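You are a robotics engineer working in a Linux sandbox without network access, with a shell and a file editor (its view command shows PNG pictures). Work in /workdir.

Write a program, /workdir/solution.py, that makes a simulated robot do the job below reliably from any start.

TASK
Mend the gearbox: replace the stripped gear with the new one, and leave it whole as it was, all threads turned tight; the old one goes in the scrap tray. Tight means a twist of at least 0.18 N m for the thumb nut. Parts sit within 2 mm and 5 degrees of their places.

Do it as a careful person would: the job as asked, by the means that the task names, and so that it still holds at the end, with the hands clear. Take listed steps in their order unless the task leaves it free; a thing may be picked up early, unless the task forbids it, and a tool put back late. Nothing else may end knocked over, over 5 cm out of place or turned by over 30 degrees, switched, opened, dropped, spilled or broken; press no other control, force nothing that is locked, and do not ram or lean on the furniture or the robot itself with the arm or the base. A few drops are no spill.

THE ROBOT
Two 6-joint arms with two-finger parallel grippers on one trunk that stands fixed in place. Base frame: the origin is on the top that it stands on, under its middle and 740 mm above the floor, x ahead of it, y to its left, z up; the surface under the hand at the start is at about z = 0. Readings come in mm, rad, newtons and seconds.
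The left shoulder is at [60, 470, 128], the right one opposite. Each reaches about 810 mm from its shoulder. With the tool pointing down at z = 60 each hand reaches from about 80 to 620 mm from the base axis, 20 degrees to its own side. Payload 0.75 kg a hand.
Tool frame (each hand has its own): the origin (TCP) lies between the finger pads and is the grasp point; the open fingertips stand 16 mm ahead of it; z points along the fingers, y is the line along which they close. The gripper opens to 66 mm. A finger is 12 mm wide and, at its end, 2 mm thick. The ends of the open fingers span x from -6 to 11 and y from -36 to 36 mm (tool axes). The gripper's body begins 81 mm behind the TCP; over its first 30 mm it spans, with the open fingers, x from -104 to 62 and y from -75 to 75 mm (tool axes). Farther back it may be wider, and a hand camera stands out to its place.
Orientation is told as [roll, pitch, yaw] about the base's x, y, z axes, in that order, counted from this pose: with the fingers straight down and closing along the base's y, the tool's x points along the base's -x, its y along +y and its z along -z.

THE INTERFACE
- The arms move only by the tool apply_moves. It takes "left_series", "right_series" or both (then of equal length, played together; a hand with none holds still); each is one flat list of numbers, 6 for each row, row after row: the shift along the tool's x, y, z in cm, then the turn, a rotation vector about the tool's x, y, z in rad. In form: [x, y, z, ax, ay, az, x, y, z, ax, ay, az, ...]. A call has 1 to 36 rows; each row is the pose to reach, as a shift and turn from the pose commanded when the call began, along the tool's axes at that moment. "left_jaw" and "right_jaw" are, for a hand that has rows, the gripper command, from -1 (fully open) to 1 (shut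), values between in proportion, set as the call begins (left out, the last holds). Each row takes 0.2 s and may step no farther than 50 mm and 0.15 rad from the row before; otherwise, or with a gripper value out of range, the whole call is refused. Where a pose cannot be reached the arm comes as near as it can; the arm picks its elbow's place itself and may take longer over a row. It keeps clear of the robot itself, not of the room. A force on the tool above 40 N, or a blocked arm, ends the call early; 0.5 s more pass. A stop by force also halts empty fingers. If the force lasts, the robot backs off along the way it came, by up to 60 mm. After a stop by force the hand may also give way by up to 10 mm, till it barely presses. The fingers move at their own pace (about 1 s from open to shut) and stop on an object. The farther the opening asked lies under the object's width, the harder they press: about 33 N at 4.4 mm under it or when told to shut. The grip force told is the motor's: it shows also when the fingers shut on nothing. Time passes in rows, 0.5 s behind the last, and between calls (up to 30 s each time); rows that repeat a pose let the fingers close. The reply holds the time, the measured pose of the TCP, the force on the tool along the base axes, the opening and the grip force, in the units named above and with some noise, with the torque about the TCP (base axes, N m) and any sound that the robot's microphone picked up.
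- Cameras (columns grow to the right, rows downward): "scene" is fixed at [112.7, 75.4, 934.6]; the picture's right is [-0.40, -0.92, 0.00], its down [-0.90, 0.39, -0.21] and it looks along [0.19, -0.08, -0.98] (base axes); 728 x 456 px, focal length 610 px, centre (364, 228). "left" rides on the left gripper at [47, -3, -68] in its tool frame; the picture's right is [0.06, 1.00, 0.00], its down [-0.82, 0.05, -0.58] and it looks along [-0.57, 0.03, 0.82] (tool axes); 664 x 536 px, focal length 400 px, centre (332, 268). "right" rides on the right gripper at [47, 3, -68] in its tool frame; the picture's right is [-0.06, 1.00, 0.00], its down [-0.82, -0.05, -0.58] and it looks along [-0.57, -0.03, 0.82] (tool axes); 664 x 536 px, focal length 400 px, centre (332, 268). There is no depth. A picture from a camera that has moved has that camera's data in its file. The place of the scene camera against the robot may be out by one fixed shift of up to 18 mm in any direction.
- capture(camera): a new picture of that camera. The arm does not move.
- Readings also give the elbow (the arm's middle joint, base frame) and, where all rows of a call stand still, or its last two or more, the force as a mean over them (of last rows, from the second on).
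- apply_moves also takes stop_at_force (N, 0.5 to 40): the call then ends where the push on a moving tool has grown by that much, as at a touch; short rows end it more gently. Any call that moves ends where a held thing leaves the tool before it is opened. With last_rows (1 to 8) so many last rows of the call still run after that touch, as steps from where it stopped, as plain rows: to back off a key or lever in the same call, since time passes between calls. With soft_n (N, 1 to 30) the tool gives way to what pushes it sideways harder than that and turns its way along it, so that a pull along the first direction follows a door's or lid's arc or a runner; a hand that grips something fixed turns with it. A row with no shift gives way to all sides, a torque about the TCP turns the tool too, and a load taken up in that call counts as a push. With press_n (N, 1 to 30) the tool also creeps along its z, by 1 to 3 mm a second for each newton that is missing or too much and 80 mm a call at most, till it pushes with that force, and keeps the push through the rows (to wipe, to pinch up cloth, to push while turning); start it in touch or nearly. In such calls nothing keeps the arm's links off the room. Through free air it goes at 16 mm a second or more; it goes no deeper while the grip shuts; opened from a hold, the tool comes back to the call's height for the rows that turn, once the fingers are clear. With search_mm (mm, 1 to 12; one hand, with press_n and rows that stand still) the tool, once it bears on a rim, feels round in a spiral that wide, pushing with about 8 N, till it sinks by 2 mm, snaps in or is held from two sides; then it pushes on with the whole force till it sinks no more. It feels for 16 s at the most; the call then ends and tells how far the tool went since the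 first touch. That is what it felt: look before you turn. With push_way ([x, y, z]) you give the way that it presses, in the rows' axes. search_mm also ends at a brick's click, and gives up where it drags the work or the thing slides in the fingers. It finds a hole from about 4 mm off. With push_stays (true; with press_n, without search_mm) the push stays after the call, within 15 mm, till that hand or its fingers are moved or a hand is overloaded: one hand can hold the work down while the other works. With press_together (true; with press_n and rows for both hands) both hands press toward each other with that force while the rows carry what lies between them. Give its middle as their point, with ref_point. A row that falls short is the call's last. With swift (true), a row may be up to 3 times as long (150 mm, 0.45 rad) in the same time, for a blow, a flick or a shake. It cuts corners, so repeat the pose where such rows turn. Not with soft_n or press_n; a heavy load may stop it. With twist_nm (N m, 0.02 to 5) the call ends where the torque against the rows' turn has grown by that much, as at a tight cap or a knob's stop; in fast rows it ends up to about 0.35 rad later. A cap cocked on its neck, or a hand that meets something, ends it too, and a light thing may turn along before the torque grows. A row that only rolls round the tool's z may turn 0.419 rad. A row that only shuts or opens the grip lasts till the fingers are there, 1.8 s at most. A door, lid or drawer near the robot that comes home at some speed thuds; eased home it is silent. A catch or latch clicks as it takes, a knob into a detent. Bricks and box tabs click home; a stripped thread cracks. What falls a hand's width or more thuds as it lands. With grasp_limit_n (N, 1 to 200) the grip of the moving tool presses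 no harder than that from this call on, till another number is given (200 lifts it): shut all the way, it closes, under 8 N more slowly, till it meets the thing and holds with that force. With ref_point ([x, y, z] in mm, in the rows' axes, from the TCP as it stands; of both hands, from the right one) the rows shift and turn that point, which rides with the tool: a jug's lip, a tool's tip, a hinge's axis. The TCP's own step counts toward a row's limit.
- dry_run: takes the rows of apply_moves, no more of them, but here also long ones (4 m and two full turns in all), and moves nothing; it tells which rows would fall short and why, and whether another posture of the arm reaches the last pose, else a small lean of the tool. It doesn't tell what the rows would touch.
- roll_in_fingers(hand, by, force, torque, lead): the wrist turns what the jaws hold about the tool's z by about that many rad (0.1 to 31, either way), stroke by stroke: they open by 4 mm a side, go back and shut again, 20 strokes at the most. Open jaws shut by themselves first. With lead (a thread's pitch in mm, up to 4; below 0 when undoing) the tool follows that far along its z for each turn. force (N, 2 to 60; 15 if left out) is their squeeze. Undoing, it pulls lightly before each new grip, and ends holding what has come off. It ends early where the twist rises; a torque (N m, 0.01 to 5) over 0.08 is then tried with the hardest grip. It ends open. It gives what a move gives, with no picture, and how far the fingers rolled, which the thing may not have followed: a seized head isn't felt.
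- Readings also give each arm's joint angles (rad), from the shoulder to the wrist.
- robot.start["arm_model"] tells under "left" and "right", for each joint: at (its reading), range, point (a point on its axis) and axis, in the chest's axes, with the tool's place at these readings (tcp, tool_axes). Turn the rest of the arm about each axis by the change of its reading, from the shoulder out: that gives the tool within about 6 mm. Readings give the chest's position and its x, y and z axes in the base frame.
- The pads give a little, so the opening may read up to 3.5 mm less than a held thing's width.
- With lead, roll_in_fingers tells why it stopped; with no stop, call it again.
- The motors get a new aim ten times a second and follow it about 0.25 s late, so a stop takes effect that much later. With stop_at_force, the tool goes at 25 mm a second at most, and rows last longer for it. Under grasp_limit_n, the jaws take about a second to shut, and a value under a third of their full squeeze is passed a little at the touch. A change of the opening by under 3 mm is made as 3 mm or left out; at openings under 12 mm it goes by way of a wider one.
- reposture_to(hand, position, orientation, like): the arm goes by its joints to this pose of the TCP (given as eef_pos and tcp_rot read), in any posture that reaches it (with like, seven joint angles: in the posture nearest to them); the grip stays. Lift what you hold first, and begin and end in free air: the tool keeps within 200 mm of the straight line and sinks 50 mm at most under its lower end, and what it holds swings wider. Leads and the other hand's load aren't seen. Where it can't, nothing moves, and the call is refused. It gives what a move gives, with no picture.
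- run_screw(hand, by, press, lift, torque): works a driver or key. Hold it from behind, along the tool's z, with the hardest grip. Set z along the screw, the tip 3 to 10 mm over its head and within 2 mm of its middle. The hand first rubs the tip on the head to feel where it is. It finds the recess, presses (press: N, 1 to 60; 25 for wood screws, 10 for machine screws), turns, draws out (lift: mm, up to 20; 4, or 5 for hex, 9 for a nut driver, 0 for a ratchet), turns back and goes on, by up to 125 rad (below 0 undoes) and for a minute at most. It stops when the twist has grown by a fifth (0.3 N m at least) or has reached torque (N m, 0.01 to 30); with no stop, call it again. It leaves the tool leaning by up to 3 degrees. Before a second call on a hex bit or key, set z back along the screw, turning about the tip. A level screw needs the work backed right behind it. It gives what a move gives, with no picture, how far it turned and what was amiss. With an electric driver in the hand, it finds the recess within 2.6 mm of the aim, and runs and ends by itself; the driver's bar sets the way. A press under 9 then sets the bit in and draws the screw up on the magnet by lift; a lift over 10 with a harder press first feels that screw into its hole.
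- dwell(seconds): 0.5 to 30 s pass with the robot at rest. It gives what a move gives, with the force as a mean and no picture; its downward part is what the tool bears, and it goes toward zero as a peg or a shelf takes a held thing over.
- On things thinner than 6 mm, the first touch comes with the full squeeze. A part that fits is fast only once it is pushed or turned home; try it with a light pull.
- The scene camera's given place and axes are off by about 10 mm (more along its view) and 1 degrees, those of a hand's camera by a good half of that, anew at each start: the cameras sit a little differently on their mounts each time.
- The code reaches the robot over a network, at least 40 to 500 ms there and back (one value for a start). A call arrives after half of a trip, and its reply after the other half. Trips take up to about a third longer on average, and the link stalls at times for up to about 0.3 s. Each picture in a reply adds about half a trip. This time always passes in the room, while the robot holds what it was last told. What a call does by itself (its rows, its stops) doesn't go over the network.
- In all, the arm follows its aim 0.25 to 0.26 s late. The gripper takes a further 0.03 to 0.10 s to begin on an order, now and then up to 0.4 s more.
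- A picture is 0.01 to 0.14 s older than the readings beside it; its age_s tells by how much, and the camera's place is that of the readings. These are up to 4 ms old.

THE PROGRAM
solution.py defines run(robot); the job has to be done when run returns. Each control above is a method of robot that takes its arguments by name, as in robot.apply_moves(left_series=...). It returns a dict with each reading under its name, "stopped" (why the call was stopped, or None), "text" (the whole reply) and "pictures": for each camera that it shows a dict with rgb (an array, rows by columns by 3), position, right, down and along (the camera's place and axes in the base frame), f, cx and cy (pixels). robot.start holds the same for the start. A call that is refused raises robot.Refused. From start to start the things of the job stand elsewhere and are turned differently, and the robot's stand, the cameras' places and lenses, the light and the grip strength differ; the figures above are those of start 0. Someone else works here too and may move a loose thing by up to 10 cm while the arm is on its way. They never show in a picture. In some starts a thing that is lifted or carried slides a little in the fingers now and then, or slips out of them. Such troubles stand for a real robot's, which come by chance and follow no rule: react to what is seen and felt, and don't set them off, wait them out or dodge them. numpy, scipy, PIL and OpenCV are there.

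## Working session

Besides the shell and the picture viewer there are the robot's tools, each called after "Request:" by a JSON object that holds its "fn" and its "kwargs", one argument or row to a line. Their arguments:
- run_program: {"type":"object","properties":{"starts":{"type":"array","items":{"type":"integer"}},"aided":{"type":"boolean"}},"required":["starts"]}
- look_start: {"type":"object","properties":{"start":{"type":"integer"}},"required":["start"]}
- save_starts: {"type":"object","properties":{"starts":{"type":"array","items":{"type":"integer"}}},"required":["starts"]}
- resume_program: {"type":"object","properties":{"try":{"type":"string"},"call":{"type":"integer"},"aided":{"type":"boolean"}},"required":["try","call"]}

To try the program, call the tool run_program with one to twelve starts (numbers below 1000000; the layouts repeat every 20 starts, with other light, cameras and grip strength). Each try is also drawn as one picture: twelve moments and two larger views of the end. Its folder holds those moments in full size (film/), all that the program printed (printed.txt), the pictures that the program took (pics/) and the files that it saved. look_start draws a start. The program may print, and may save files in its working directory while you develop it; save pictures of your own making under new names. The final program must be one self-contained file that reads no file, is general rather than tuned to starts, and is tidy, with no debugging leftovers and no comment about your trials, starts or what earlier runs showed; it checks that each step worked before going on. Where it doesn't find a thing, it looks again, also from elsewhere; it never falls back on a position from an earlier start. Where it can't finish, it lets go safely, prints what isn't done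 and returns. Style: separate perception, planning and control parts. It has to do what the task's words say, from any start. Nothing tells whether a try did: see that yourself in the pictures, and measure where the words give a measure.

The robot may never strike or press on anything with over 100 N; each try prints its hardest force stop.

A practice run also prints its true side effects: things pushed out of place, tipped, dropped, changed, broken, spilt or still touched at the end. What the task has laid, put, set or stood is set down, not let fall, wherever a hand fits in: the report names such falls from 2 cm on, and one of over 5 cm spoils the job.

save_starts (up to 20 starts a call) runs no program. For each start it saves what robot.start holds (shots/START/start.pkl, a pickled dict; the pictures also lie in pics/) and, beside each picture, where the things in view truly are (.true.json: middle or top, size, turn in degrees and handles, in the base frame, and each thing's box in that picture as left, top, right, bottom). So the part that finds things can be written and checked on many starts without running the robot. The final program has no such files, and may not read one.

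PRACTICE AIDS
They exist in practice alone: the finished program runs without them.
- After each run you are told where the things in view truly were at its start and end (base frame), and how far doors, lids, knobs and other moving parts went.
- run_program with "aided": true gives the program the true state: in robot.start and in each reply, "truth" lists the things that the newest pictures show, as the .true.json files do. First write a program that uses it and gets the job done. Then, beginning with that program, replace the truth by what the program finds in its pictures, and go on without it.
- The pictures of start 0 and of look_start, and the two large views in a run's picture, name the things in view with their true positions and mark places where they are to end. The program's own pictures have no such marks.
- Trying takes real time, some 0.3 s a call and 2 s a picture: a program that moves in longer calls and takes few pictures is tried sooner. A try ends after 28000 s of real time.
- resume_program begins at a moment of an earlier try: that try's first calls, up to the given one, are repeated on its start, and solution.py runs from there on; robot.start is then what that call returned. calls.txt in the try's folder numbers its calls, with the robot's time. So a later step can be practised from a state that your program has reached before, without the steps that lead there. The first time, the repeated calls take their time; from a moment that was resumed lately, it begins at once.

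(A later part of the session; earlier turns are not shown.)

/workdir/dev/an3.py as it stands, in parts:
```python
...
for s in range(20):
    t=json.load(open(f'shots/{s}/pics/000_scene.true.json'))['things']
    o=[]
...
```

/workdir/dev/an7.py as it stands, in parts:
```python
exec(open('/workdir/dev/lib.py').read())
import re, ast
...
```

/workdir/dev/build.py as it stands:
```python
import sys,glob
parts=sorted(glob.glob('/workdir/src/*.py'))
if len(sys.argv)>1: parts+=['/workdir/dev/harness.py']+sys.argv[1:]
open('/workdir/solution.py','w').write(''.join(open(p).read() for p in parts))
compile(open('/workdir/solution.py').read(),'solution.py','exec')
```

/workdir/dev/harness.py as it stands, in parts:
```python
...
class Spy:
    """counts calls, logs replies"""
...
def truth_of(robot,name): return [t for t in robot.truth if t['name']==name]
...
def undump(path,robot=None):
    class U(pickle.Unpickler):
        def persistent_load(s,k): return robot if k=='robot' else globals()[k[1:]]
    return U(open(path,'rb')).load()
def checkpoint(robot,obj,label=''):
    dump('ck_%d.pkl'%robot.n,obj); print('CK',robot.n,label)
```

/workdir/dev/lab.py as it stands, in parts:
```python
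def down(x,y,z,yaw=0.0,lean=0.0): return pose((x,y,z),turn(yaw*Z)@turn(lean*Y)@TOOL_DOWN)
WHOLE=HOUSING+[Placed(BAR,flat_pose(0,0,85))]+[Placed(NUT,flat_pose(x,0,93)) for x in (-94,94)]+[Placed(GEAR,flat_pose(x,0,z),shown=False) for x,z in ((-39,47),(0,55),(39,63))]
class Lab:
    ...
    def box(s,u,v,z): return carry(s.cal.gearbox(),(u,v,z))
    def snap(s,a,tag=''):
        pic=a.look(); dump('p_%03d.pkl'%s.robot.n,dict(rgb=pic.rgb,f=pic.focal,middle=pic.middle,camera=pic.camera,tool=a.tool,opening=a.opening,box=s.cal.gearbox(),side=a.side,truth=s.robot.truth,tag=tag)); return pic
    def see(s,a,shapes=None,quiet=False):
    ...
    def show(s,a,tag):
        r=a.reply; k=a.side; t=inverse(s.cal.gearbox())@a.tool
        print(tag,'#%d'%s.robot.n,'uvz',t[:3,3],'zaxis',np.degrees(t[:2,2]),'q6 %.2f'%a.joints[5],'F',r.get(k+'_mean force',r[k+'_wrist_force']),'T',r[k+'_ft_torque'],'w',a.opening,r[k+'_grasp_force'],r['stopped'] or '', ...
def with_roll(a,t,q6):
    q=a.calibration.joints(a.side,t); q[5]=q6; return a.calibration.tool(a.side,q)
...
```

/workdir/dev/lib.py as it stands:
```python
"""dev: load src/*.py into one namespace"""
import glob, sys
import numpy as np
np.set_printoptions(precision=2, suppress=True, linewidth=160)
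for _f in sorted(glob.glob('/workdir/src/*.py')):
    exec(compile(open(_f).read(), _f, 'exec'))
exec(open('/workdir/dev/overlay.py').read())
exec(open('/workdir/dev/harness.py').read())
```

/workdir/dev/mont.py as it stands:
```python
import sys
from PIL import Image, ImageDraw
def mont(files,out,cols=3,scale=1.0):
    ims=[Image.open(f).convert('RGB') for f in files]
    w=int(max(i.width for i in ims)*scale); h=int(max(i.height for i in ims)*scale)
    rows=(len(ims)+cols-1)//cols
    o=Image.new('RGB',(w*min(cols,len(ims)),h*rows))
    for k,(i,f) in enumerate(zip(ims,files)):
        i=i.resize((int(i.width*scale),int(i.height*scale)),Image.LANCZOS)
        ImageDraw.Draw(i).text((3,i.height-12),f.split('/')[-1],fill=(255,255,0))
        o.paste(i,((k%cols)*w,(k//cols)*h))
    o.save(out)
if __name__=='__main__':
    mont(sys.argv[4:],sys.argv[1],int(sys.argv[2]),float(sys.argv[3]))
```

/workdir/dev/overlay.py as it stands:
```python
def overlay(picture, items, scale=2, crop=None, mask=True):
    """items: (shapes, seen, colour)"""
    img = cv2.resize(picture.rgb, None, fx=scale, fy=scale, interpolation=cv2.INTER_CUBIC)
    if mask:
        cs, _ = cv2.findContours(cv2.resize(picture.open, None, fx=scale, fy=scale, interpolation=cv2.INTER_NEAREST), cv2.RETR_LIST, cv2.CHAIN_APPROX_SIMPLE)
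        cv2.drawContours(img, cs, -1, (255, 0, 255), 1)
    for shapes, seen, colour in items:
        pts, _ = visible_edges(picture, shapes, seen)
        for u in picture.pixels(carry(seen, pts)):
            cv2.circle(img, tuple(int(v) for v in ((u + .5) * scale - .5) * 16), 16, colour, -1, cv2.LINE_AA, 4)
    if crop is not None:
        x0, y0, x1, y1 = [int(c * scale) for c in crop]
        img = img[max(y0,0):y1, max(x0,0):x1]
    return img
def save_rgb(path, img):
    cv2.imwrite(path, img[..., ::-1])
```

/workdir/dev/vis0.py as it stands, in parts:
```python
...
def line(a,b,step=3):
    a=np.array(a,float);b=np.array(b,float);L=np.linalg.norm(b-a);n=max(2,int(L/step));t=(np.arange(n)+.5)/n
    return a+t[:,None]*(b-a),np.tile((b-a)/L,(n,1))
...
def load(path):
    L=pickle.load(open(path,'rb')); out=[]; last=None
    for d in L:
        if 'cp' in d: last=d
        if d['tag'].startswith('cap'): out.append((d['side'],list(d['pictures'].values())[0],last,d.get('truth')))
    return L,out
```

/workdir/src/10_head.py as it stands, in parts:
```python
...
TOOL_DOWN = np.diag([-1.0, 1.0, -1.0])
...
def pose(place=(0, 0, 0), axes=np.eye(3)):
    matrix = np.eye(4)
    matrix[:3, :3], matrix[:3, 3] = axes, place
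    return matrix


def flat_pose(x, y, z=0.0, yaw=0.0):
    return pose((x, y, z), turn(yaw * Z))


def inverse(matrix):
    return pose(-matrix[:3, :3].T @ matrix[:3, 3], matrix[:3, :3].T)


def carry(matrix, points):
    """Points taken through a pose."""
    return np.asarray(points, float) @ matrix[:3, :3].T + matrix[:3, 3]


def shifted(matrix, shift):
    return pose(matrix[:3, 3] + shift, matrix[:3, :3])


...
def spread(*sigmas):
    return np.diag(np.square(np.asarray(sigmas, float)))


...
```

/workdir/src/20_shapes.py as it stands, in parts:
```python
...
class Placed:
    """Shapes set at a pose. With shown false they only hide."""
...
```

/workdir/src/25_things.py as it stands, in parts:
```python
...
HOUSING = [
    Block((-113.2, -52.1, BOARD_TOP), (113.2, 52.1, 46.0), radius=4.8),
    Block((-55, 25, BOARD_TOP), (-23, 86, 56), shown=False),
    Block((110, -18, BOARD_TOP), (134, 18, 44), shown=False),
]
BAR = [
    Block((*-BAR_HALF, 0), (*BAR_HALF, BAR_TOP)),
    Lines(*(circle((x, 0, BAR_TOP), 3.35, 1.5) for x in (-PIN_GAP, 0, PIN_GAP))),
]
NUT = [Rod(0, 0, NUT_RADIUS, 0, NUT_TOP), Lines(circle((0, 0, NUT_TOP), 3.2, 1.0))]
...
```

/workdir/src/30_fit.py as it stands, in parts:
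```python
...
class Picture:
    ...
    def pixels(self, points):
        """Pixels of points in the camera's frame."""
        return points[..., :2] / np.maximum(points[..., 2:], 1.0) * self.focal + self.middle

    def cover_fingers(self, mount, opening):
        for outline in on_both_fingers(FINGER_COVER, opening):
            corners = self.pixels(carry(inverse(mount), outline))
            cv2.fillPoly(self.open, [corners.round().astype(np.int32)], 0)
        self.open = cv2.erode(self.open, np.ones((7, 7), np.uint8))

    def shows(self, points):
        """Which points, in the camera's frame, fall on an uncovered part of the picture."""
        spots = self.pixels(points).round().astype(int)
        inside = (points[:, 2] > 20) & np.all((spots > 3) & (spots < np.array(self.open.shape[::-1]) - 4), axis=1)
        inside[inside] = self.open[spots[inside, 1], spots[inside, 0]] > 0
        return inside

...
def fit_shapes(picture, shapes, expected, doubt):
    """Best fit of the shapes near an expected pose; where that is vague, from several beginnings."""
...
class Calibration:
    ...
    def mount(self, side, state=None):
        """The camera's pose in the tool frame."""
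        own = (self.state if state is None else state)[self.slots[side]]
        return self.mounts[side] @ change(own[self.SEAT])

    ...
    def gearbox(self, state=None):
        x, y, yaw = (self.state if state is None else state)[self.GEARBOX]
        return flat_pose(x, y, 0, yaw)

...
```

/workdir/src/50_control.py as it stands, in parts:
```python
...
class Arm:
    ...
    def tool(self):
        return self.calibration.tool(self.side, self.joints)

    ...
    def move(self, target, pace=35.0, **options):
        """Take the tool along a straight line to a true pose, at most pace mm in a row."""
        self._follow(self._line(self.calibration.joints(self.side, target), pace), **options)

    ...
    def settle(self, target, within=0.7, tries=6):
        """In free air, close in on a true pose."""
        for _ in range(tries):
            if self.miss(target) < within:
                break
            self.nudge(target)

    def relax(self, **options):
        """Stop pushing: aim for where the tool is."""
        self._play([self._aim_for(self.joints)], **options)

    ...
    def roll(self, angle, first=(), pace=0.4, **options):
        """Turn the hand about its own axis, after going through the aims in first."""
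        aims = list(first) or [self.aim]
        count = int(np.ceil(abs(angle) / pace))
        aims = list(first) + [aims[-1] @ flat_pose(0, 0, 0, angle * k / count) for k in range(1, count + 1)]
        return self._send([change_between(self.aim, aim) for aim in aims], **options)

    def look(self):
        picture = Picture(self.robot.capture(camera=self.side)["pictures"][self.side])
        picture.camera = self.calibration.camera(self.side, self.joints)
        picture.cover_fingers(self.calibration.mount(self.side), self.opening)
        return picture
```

```bash
cd /workdir/runs/016_start0; python3 ../../dev/mont.py /tmp/m.png 2 1.2 $(ls pics/*left.png | tail -2); sed -n '/^#39 /,/^#56 /p' replies.txt | grep -v '^--' | sed -e "s/apply_moves {'left_series'://" -e 's/| joint angles.*//' | cut -c1-230
```

```text
#39  '15 rows last [0.0, 0.0, 0.0, -0.0, 0.0, 0.62796]'}
   t: 76.0 | eef_pos: [328.9, 137.9, 112.9] | tcp_rot: [-0.049, 0.0, 1.964] | wrist_force: [-0.6, -0.2, 0.9] | ft_torque: [0.02, 0.23, -0.08] | gripper_width: 24.1 | grasp_force: 32.8 
#40  '2 rows last [0.18056, -0.14762, -1.06872, 0.00548, 0.01539, 0.01131]'}
   t: 77.0 | eef_pos: [327.6, 138.4, 113.3] | tcp_rot: [-0.047, -0.007, 1.969] | wrist_force: [-2.6, 1.8, -13.5] | ft_torque: [-0.09, -0.19, 0.01] | gripper_width: 24.1 | grasp_force: 33.6 
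#41 capture {'camera': 'left'}
#42  '1 rows last [-0.28068, 0.20006, 0.93402, -0.00647, -0.02319, -0.00341]'}
   t: 77.8 | eef_pos: [327.5, 138.5, 113.2] | tcp_rot: [-0.047, -0.007, 1.969] | wrist_force: [0.4, -0.9, 0.1] | ft_torque: [0.07, 0.08, 0.04] | gripper_width: 24.1 | grasp_force: 33.1 
#43  '18 rows last [0.0, 0.0, 0.0, 0.0, -0.0, -0.48319]', 'left_jaw': -0.030303030303030276}
   t: 82.2 | eef_pos: [328.3, 138.5, 113.9] | tcp_rot: [-0.045, 0.019, 2.464] | wrist_force: [-0.6, 2.1, -1.1] | ft_torque: [-0.09, -0.05, 0.07] | gripper_width: 34.0 | grasp_force: 0.1 
#44  '3 rows last [-0.10848, 0.00859, 0.37298, -0.00337, 0.00191, 0.00015]'}
   t: 83.4 | eef_pos: [327.6, 137.7, 112.4] | tcp_rot: [-0.04, 0.021, 2.454] | wrist_force: [1.9, -2.8, 1.1] | mean force: [1.44, -2.02, 0.97] | ft_torque: [0.11, 0.02, 0.07] | gripper_width: 34.0 | grasp_force: 0.1 
#45  '19 rows last [0.14057, 0.04292, -0.25648, -0.00033, 0.00346, 0.47856]', 'left_jaw': 1.0}
   t: 87.7 | eef_pos: [327.8, 137.8, 113.1] | tcp_rot: [-0.044, 0.0, 1.962] | wrist_force: [1.6, -0.3, 1.7] | ft_torque: [-0.04, 0.22, -0.07] | gripper_width: 24.1 | grasp_force: 32.6 
#46  '2 rows last [0.17212, -0.11887, -1.06058, 0.00323, 0.01634, 0.00803]'}
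   t: 88.7 | eef_pos: [326.3, 138.2, 113.2] | tcp_rot: [-0.042, -0.005, 1.967] | wrist_force: [-2.8, 1.1, -13.8] | ft_torque: [-0.12, -0.17, -0.01] | gripper_width: 24.1 | grasp_force: 33.1 
#47 capture {'camera': 'left'}
#48  '1 rows last [-0.284, 0.22114, 0.97356, -0.00648, -0.02123, -0.0036]'}
   t: 89.5 | eef_pos: [326.3, 138.3, 113.1] | tcp_rot: [-0.042, -0.007, 1.967] | wrist_force: [-0.2, 0.9, -0.8] | ft_torque: [0.04, 0.08, 0.0] | gripper_width: 24.1 | grasp_force: 33.3 
#49  '18 rows last [0.0, 0.0, 0.0, 0.0, -0.0, -0.48319]', 'left_jaw': -0.030303030303030276}
   t: 93.9 | eef_pos: [326.7, 138.3, 113.3] | tcp_rot: [-0.04, 0.016, 2.466] | wrist_force: [-0.4, 1.6, -0.3] | ft_torque: [-0.04, -0.03, 0.09] | gripper_width: 34.0 | grasp_force: 0.0 
#50  '3 rows last [0.20313, -0.12246, -0.01278, 0.00517, 0.00925, -0.00222]'}
   t: 95.1 | eef_pos: [329.2, 138.2, 113.5] | tcp_rot: [-0.047, 0.024, 2.452] | wrist_force: [1.4, -1.1, 0.2] | mean force: [0.32, -0.08, -0.33] | ft_torque: [0.05, 0.03, -0.07] | gripper_width: 34.0 | grasp_force: 0.0 
#51  '3 rows last [-0.12191, 0.06204, 0.56689, 0.00023, -0.01866, -0.0136]'}
   t: 96.2 | eef_pos: [327.8, 138.4, 112.1] | tcp_rot: [-0.045, 0.017, 2.464] | wrist_force: [-2.2, 2.6, -0.1] | mean force: [-1.16, 2.12, 0.44] | ft_torque: [-0.03, -0.04, -0.03] | gripper_width: 34.0 | grasp_force: 0.2 
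#52  '19 rows last [0.01689, -0.02833, -0.4453, 0.00212, 0.01109, 0.48525]', 'left_jaw': 1.0}
   t: 100.6 | eef_pos: [326.4, 138.1, 111.8] | tcp_rot: [-0.046, -0.009, 1.965] | wrist_force: [1.2, -0.6, 1.1] | ft_torque: [0.07, 0.21, -0.1] | gripper_width: 24.1 | grasp_force: 32.5 
#53  '2 rows last [0.15214, 0.04735, -0.96242, 0.00262, 0.01404, 0.01522]'}
   t: 101.5 | eef_pos: [326.0, 138.2, 111.9] | tcp_rot: [-0.044, -0.011, 1.97] | wrist_force: [-0.3, 1.2, -12.8] | ft_torque: [-0.17, -0.09, -0.01] | gripper_width: 24.1 | grasp_force: 32.9 
#54 capture {'camera': 'left'}
#55  '1 rows last [-0.21873, 0.13367, 0.97417, -0.00648, -0.01869, -0.00368]'}
   t: 102.4 | eef_pos: [325.9, 138.3, 111.8] | tcp_rot: [-0.044, -0.011, 1.97] | wrist_force: [0.4, -1.5, 2.6] | ft_torque: [0.12, 0.04, -0.01] | gripper_width: 24.1 | grasp_force: 33.5 
#56  '18 rows last [0.0, 0.0, 0.0, -0.0, -0.0, -0.48319]', 'left_jaw': -0.030303030303030276}
```

View /tmp/m.png

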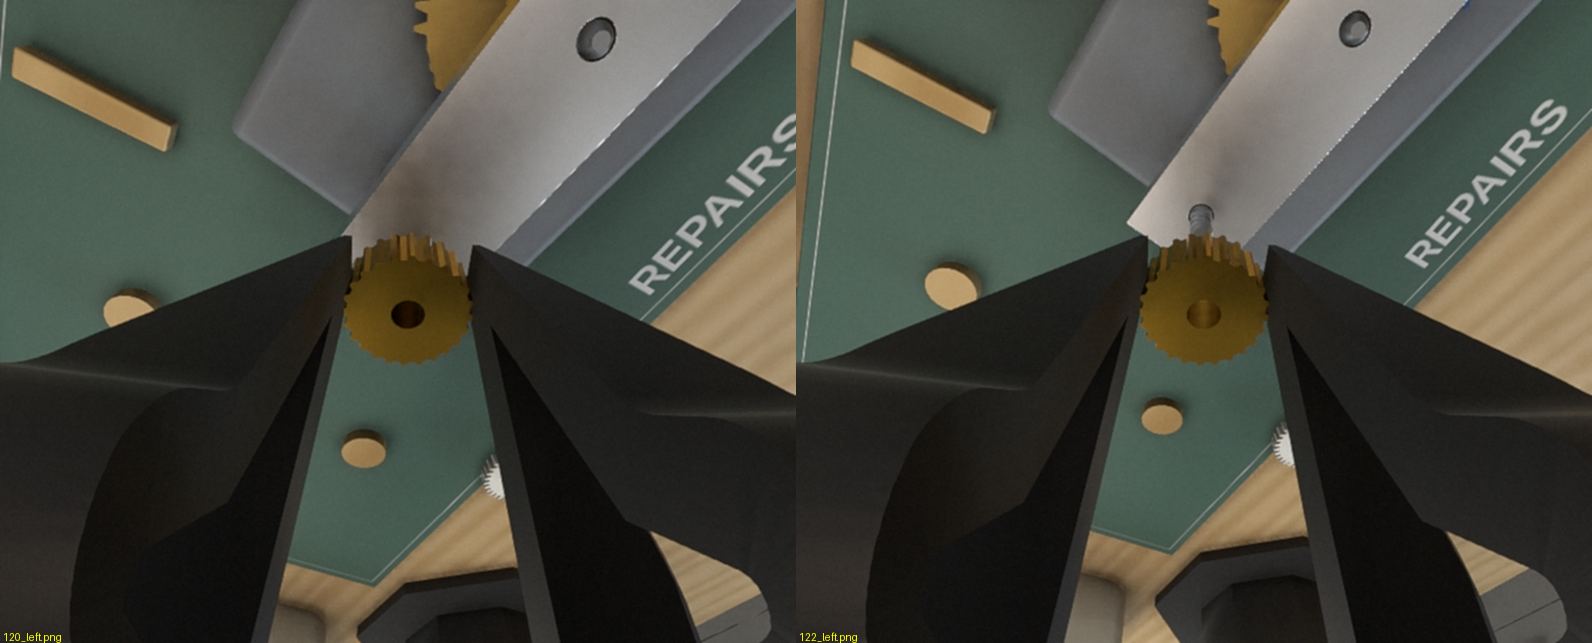

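```bash
cd /workdir
cat >> dev/lab.py <<'E'
def held(lab,a,shapes,grip,sig=(2,1,2.5,.03,.03,.03),pic=None):
    pic=pic or a.look(); m=lab.cal.mount(a.side)
    fit=fit_shapes(pic,shapes,inverse(m)@grip,spread(*sig)); g=m@fit.seen
    print('held %.2f n%d'%(fit.share,fit.count),'at',g[:3,3],'axis',np.degrees(g[:2,2]),'sd',np.sqrt(np.diag(fit.doubt))*[1,1,1,57,57,57])
    save_rgb('held_%03d.jpg'%lab.robot.n,overlay(pic,[(shapes,fit.seen,(0,255,0))],2))
    return g
def loosen(lab,s=1.5):
    lab.cal.doubt[42:,42:]+=spread(s,s,s/100)
def resume(robot,folder,n):
    robot=Spy(robot,n); return robot,undump('/workdir/runs/%s/ck_%d.pkl'%(folder,n),robot)
def nuts(robot): return [(t['centre'],t['yaw'],t['tilt']) for t in truth_of(robot,'thumb nut')][0], [(t['centre'][:2],t['yaw']) for t in truth_of(robot,'gearbox housing')]
E
cat > dev/x5.py <<'E'
def run(robot):
    robot,lab=resume(robot,'016_start0',97); a=lab.arms['left']
    shapes=HOUSING+[Placed(BAR,flat_pose(0,0,85))]+WHOLE[-3:]
    grip=held(lab,a,NUT,pose((0,0,22),TOOL_DOWN))
    def cover(): return shapes+[Placed(NUT,inverse(lab.cal.gearbox())@a.tool@grip,shown=False)]
    loosen(lab,2); lab.see(a,cover())
    def over(z,q6):
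        n=lab.box(-94,0,0); t=with_roll(a,down(n[0],n[1],z+grip[2,3]),q6); return shifted(t,(*(n-carry(t,grip[:3,3]))[:2],0))
    t=over(108,2.9); a.move(t,pace=10); a.settle(t); lab.see(a,cover()); t=over(108,2.9); a.settle(t); lab.show(a,'above')
    a.move(over(99,2.9),pace=3,free=False); lab.show(a,'down'); lab.snap(a); print(nuts(robot))
    for k in range(9):
        a.roll(5.8,first=[a.aim]*(4 if k else 0),opening=0,grasp_limit_n=12 if k>3 else 200,twist_nm=.1) if k>3 else a.roll(5.8,first=[a.aim]*(4 if k else 0),opening=0)
        lab.snap(a); lab.show(a,'stroke %d'%k); print('   ',nuts(robot))
        if a.reply['stopped']: break
        a.relax(); a.roll(-5.8,first=[a.aim]*3,opening=34)
        t=over(100-1.1*k,2.9); a.settle(t,within=1); a.relax()
        if k==3: checkpoint(robot,lab,'half on')
    checkpoint(robot,lab,'seated')
E
python3 dev/build.py dev/lab.py dev/x5.py
```

```text
(no output)
```

Request:
{"fn": "resume_program", "kwargs": {
  "try": "016_start0",
  "call": 97,
  "aided": true
}}

```text
start 0: the program ran to its end; ended at 215 s after 25 calls; force stops 0; side effects: none; picture: runs/017_start0/film.png
truly, at the start (base frame, mm): gearbox housing middle [326.0, 35.0, 58.0], turned -100.0 degrees; new gear middle [167.0, 261.0, 16.0], turned -119.0 degrees; blue gear middle [312.0, 48.0, 65.0], turned -100.0 degrees; red gear middle [305.0, 10.0, 73.0], turned -100.0 degrees; bridge bar middle [312.0, 48.0, 89.0], turned -100.0 degrees; thumb nut middle [328.0, 141.0, 100.0], turned -100.0 degrees; thumb nut middle [296.0, -45.0, 100.0], turned -100.0 degrees; stripped gear middle [318.0, 86.0, 57.0], turned -100.0 degrees; scrap top [324.0, -168.0, 14.0], turned -90.0 degrees; scrap tray middle [324.0, -168.0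, 23.0], turned -90.0 degrees; repair board middle [325.0, 100.0, 9.0], turned -90.0 degrees; gearbox leaflet middle [581.0, 70.0, 133.0], turned -89.0 degrees; duster middle [374.0, -421.0, 16.0], its own corners [[296.0, -471.0, 1.0], [269.0, -395.0, 10.0], [463.0, -411.0, 1.0], [377.0, -510.0, 4.0]], 30% lying open
truly, at the end (base frame, mm): gearbox housing middle [330.0, 36.0, 57.0], turned -102.0 degrees; new gear middle [167.0, 261.0, 16.0], turned -119.0 degrees; blue gear middle [316.0, 49.0, 65.0], turned -102.0 degrees; red gear middle [308.0, 11.0, 73.0], turned -102.0 degrees; bridge bar middle [316.0, 49.0, 89.0], turned -102.0 degrees; thumb nut middle [345.0, 186.0, 23.0], turned 166.0 degrees; thumb nut middle [296.0, -43.0, 100.0], turned -102.0 degrees; stripped gear middle [324.0, 87.0, 57.0], turned -102.0 degrees; scrap top [324.0, -168.0, 14.0], turned -90.0 degrees; repair board middle [325.0, 100.0, 9.0], turned -90.0 degrees; gearbox leaflet middle [581.0, 70.0, 133.0], turned -89.0 degrees; duster middle [374.0, -421.0, 16.0], its own corners [[296.0, -471.0, 1.0], [269.0, -395.0, 10.0], [463.0, -411.0, 1.0], [377.0, -510.0, 4.0]], 30% lying open; scrap tray middle [324.0, -168.0, 23.0], turned -90.0 degrees
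held 0.83 n55 at [-3.15 -0.17 21.45] axis [-0.73 -0.1 ] sd [0.83 0.29 0.87 1.17 1.25 1.71]
see 99 left 0.90 n143 c1.6 [-0.9  -1.59  0.1  -0.03 -0.03  1.  ]
see 102 left 0.92 n128 c0.9 [-0.03 -0.17  0.2  -0.04 -0.05  0.01]
above #102 uvz [-91.44   1.98 128.64] zaxis [-0.09 -0.01] q6 2.90 F [-1.0, 0.85, -0.8] T [-0.06, 0.0, 0.01] w 23.3 33.5  []
down #103 uvz [-90.12   3.65 126.61] zaxis [0.36 0.56] q6 2.90 F [-0.8, 1.9, 10.8] T [0.09, 0.11, 0.06] w 23.3 32.5  []
(([326.0, 141.0, 112.0], 6.0, 1), [([325.0, 36.0], -99.0)])
stroke 0 #106 uvz [-85.08  -3.3  122.72] zaxis [ 0.44 -0.24] q6 -2.88 F [-4.6, 0.5, 6.1] T [0.05, 0.07, 0.08] w 23.3 33.1  []
    (([317.0, 136.0, 108.0], 35.0, 1), [([325.0, 36.0], -99.0)])
stroke 1 #115 uvz [-106.28    9.01  122.55] zaxis [-1.28 -0.09] q6 -2.89 F [0.3, 7.7, 2.2] T [0.21, 0.1, 0.11] w 13.3 33.4  []
    (([339.0, 151.0, 105.0], 147.0, 90), [([330.0, 36.0], -102.0)])
stroke 2 #122 uvz [-91.3    3.63 122.2 ] zaxis [0.11 0.59] q6 1.48 F [-0.6, 0.4, 0.4] T [-0.03, -0.07, 0.05] w 0.0 25.2 stopped in row 8 (left hand): the held thing left the tool; the commanded pose is now the measured one ['stopped in row 8 (left hand): the held thing left the tool; the commanded pose is now the measured one']
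    (([345.0, 186.0, 23.0], 166.0, 90), [([330.0, 36.0], -102.0)])
CK 122 seated
```

```bash
cd /workdir; cat >> dev/lib.py <<'E'
def load_pic(path):
    d=undump(path); p=Picture.__new__(Picture); p.rgb=d['rgb']; p.focal=d['f']; p.middle=d['middle']; p.camera=d['camera']
    p.tones=cv2.GaussianBlur(np.sqrt(p.rgb.astype(np.float32)/255),(0,0),0.7); p.open=np.ones(p.rgb.shape[:2],np.uint8)
    p.cover_fingers(inverse(d['tool'])@d['camera'],d['opening']); p.d=d; return p
E
cat > dev/t2.py <<'E'
exec(open('/workdir/dev/lib.py').read())
import json
for s in range(20):
    T=json.load(open(f'shots/{s}/pics/000_scene.true.json'))['things']; g=lambda n:[(t['centre'][:2],t.get('yaw')) for t in T if t['name']==n]
    print(s,g('repair board'),g('bridge bar'),g('scrap tray'),g('new gear'),g('gearbox leaflet'))
xs=np.arange(560,40,-1.); ys=np.arange(520,-420,-1.); G=np.stack([*np.meshgrid(xs,ys,indexing='ij'),np.full((len(xs),len(ys)),10.)],-1)
out=np.zeros(G.shape,np.uint8); best=np.full(G.shape[:2],1e9)
for f in sorted(glob.glob('runs/016_start0/p_0[012]*.pkl'))[:8]:
    p=load_pic(f); P=carry(inverse(p.camera),G.reshape(-1,3)); ok=p.shows(P).reshape(G.shape[:2]); uv=p.pixels(P).reshape(*G.shape[:2],2).astype(np.float32)
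    im=cv2.remap(p.rgb,uv[...,0],uv[...,1],cv2.INTER_LINEAR); d=np.linalg.norm(P,axis=1).reshape(G.shape[:2]); m=ok&(d<best); out[m]=im[m]; best[m]=d[m]
for x in range(100,600,100): cv2.line(out,(0,560-x),(2000,560-x),(255,255,0),1); cv2.putText(out,str(x),(2,558-x),0,.4,(255,255,0))
for y in range(-400,600,100): cv2.line(out,(520-y,0),(520-y,999),(255,255,0),1); cv2.putText(out,str(y),(522-y,12),0,.4,(255,255,0))
save_rgb('/tmp/m.png',out)
E
python3 dev/t2.py
```

```text
0 [([325.0, 100.0], -90.0)] [([312.0, 48.0], -100.0)] [([324.0, -168.0], -90.0)] [([167.0, 261.0], -119.0)] [([581.0, 70.0], -89.0)]
1 [([360.0, 68.0], -88.0)] [([301.0, 63.0], -81.0)] [([368.0, -200.0], -88.0)] [([339.0, 263.0], -61.0)] [([647.0, 22.0], -83.0)]
2 [([325.0, 100.0], -90.0)] [([309.0, 94.0], -96.0)] [([325.0, -168.0], -90.0)] [([309.0, 336.0], 76.0)] [([590.0, 150.0], -89.0)]
3 [([375.0, 50.0], -90.0)] [([326.0, 61.0], -95.0)] [([375.0, -218.0], -90.0)] [([215.0, 221.0], 95.0)] [([658.0, 15.0], -87.0)]
4 [([380.0, 11.0], -89.0)] [([367.0, -4.0], -102.0)] [([385.0, -257.0], -89.0)] [([353.0, 188.0], 133.0)] [([656.0, 24.0], -90.0)]
5 [([311.0, 68.0], -91.0)] [([263.0, 80.0], -104.0)] [([304.0, -200.0], -91.0)] [([280.0, 346.0], -111.0)] [([586.0, 58.0], -93.0)]
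6 [([319.0, 80.0], -91.0)] [([332.0, 93.0], -86.0)] [([312.0, -187.0], -91.0)] [([285.0, 345.0], 165.0)] [([594.0, 132.0], -94.0)]
7 [([320.0, 50.0], -93.0)] [([313.0, 73.0], -86.0)] [([308.0, -218.0], -93.0)] [([287.0, 315.0], 165.0)] [([602.0, 104.0], -90.0)]
8 [([379.0, 47.0], -91.0)] [([385.0, 38.0], -83.0)] [([374.0, -221.0], -91.0)] [([326.0, 271.0], -166.0)] [([640.0, 49.0], -89.0)]
9 [([325.0, -76.0], -89.0)] [([313.0, -100.0], -115.0)] [([329.0, -344.0], -89.0)] [([286.0, 163.0], 17.0)] []
10 [([373.0, 78.0], -88.0)] [([362.0, 64.0], -101.0)] [([384.0, -190.0], -88.0)] [([326.0, 323.0], 136.0)] [([648.0, 77.0], -91.0)]
11 [([320.0, 40.0], -92.0)] [([247.0, -23.0], -92.0)] [([312.0, -228.0], -92.0)] [([170.0, 210.0], 129.0)] [([591.0, 96.0], -90.0)]
12 [([371.0, 97.0], -87.0)] [([307.0, 55.0], -84.0)] [([384.0, -170.0], -87.0)] [([313.0, 368.0], -75.0)] [([639.0, 118.0], -90.0)]
13 [([316.0, 94.0], -87.0)] [([286.0, 35.0], -91.0)] [([331.0, -174.0], -87.0)] [([284.0, 361.0], 14.0)] [([606.0, 87.0], -93.0)]
14 [([368.0, 34.0], -89.0)] [([316.0, 6.0], -77.0)] [([373.0, -234.0], -89.0)] [([348.0, 266.0], 136.0)] [([643.0, 41.0], -85.0)]
15 [([365.0, 45.0], -89.0)] [([385.0, 8.0], -117.0)] [([369.0, -223.0], -89.0)] [([336.0, 261.0], 65.0)] [([655.0, 61.0], -87.0)]
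16 [([375.0, 59.0], -88.0)] [([362.0, 31.0], -80.0)] [([384.0, -208.0], -88.0)] [([339.0, 280.0], 79.0)] [([643.0, 36.0], -91.0)]
17 [([361.0, 73.0], -87.0)] [([338.0, 45.0], -108.0)] [([377.0, -195.0], -87.0)] [([225.0, 221.0], 151.0)] [([651.0, 5.0], -85.0)]
18 [([328.0, -23.0], -89.0)] [([305.0, -78.0], -99.0)] [([332.0, -291.0], -89.0)] [([255.0, 206.0], -28.0)] [([601.0, -87.0], -92.0)]
19 [([371.0, 72.0], -88.0)] [([363.0, 85.0], -91.0)] [([381.0, -196.0], -88.0)] [([304.0, 260.0], -88.0)] [([646.0, 91.0], -89.0)]
```

View /tmp/m.png

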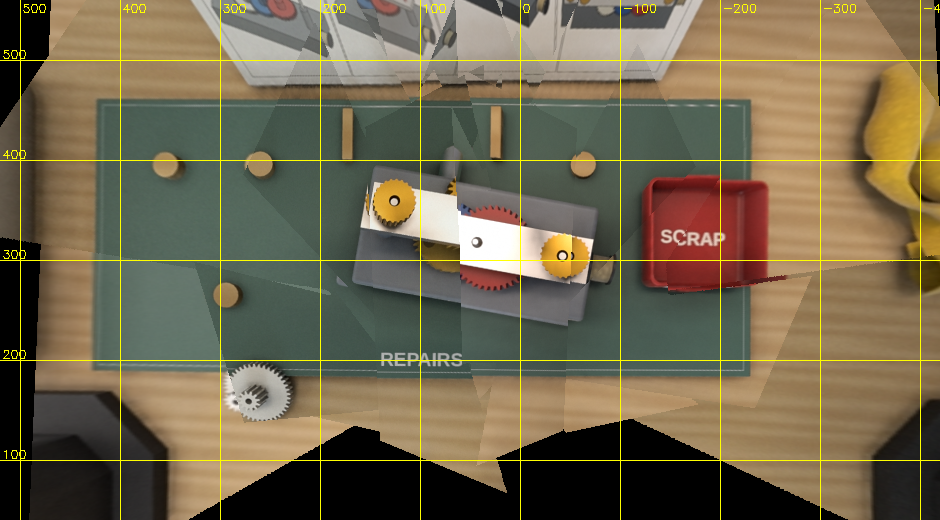

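```bash
cd /workdir; ls; ls src dev; wc -l src/*.py dev/*.py
```

```text
dev
pics
runs
shots
solution.py
src
start0
dev:
an2.py
an3.py
an4.py
an5.py
an6.py
an7.py
an8.py
base.py
build.py
c1.py
c2.py
c3.py
c4.py
c5.py
c6.py
e1.py
e2.py
e3.py
e4.py
eng0.py
f1.py
f2.py
f3.py
finger.pkl
fit0.pkl
harness.py
kin.py
lab.py
lib.py
mont.py
mounts.pkl
overlay.py
t1.py
t2.py
vis0.py
x1.py
x2.py
x3.py
x4.py
x5.py

src:
10_head.py
20_shapes.py
25_things.py
30_fit.py
50_control.py
  176 src/10_head.py
  129 src/20_shapes.py
   42 src/25_things.py
  205 src/30_fit.py
  181 src/50_control.py
   10 dev/an2.py
   28 dev/an3.py
   24 dev/an4.py
   23 dev/an5.py
   10 dev/an6.py
   23 dev/an7.py
   16 dev/an8.py
   43 dev/base.py
    5 dev/build.py
    9 dev/c1.py
   21 dev/c2.py
   32 dev/c3.py
   39 dev/c4.py
   45 dev/c5.py
   13 dev/c6.py
   18 dev/e1.py
   16 dev/e2.py
   20 dev/e3.py
   27 dev/e4.py
   82 dev/eng0.py
    8 dev/f1.py
   50 dev/f2.py
   56 dev/f3.py
   44 dev/harness.py
   22 dev/kin.py
   53 dev/lab.py
   12 dev/lib.py
   14 dev/mont.py
   16 dev/overlay.py
   37 dev/t1.py
   13 dev/t2.py
   33 dev/vis0.py
   15 dev/x1.py
   16 dev/x2.py
   15 dev/x3.py
   22 dev/x4.py
   18 dev/x5.py
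 1681 total
```

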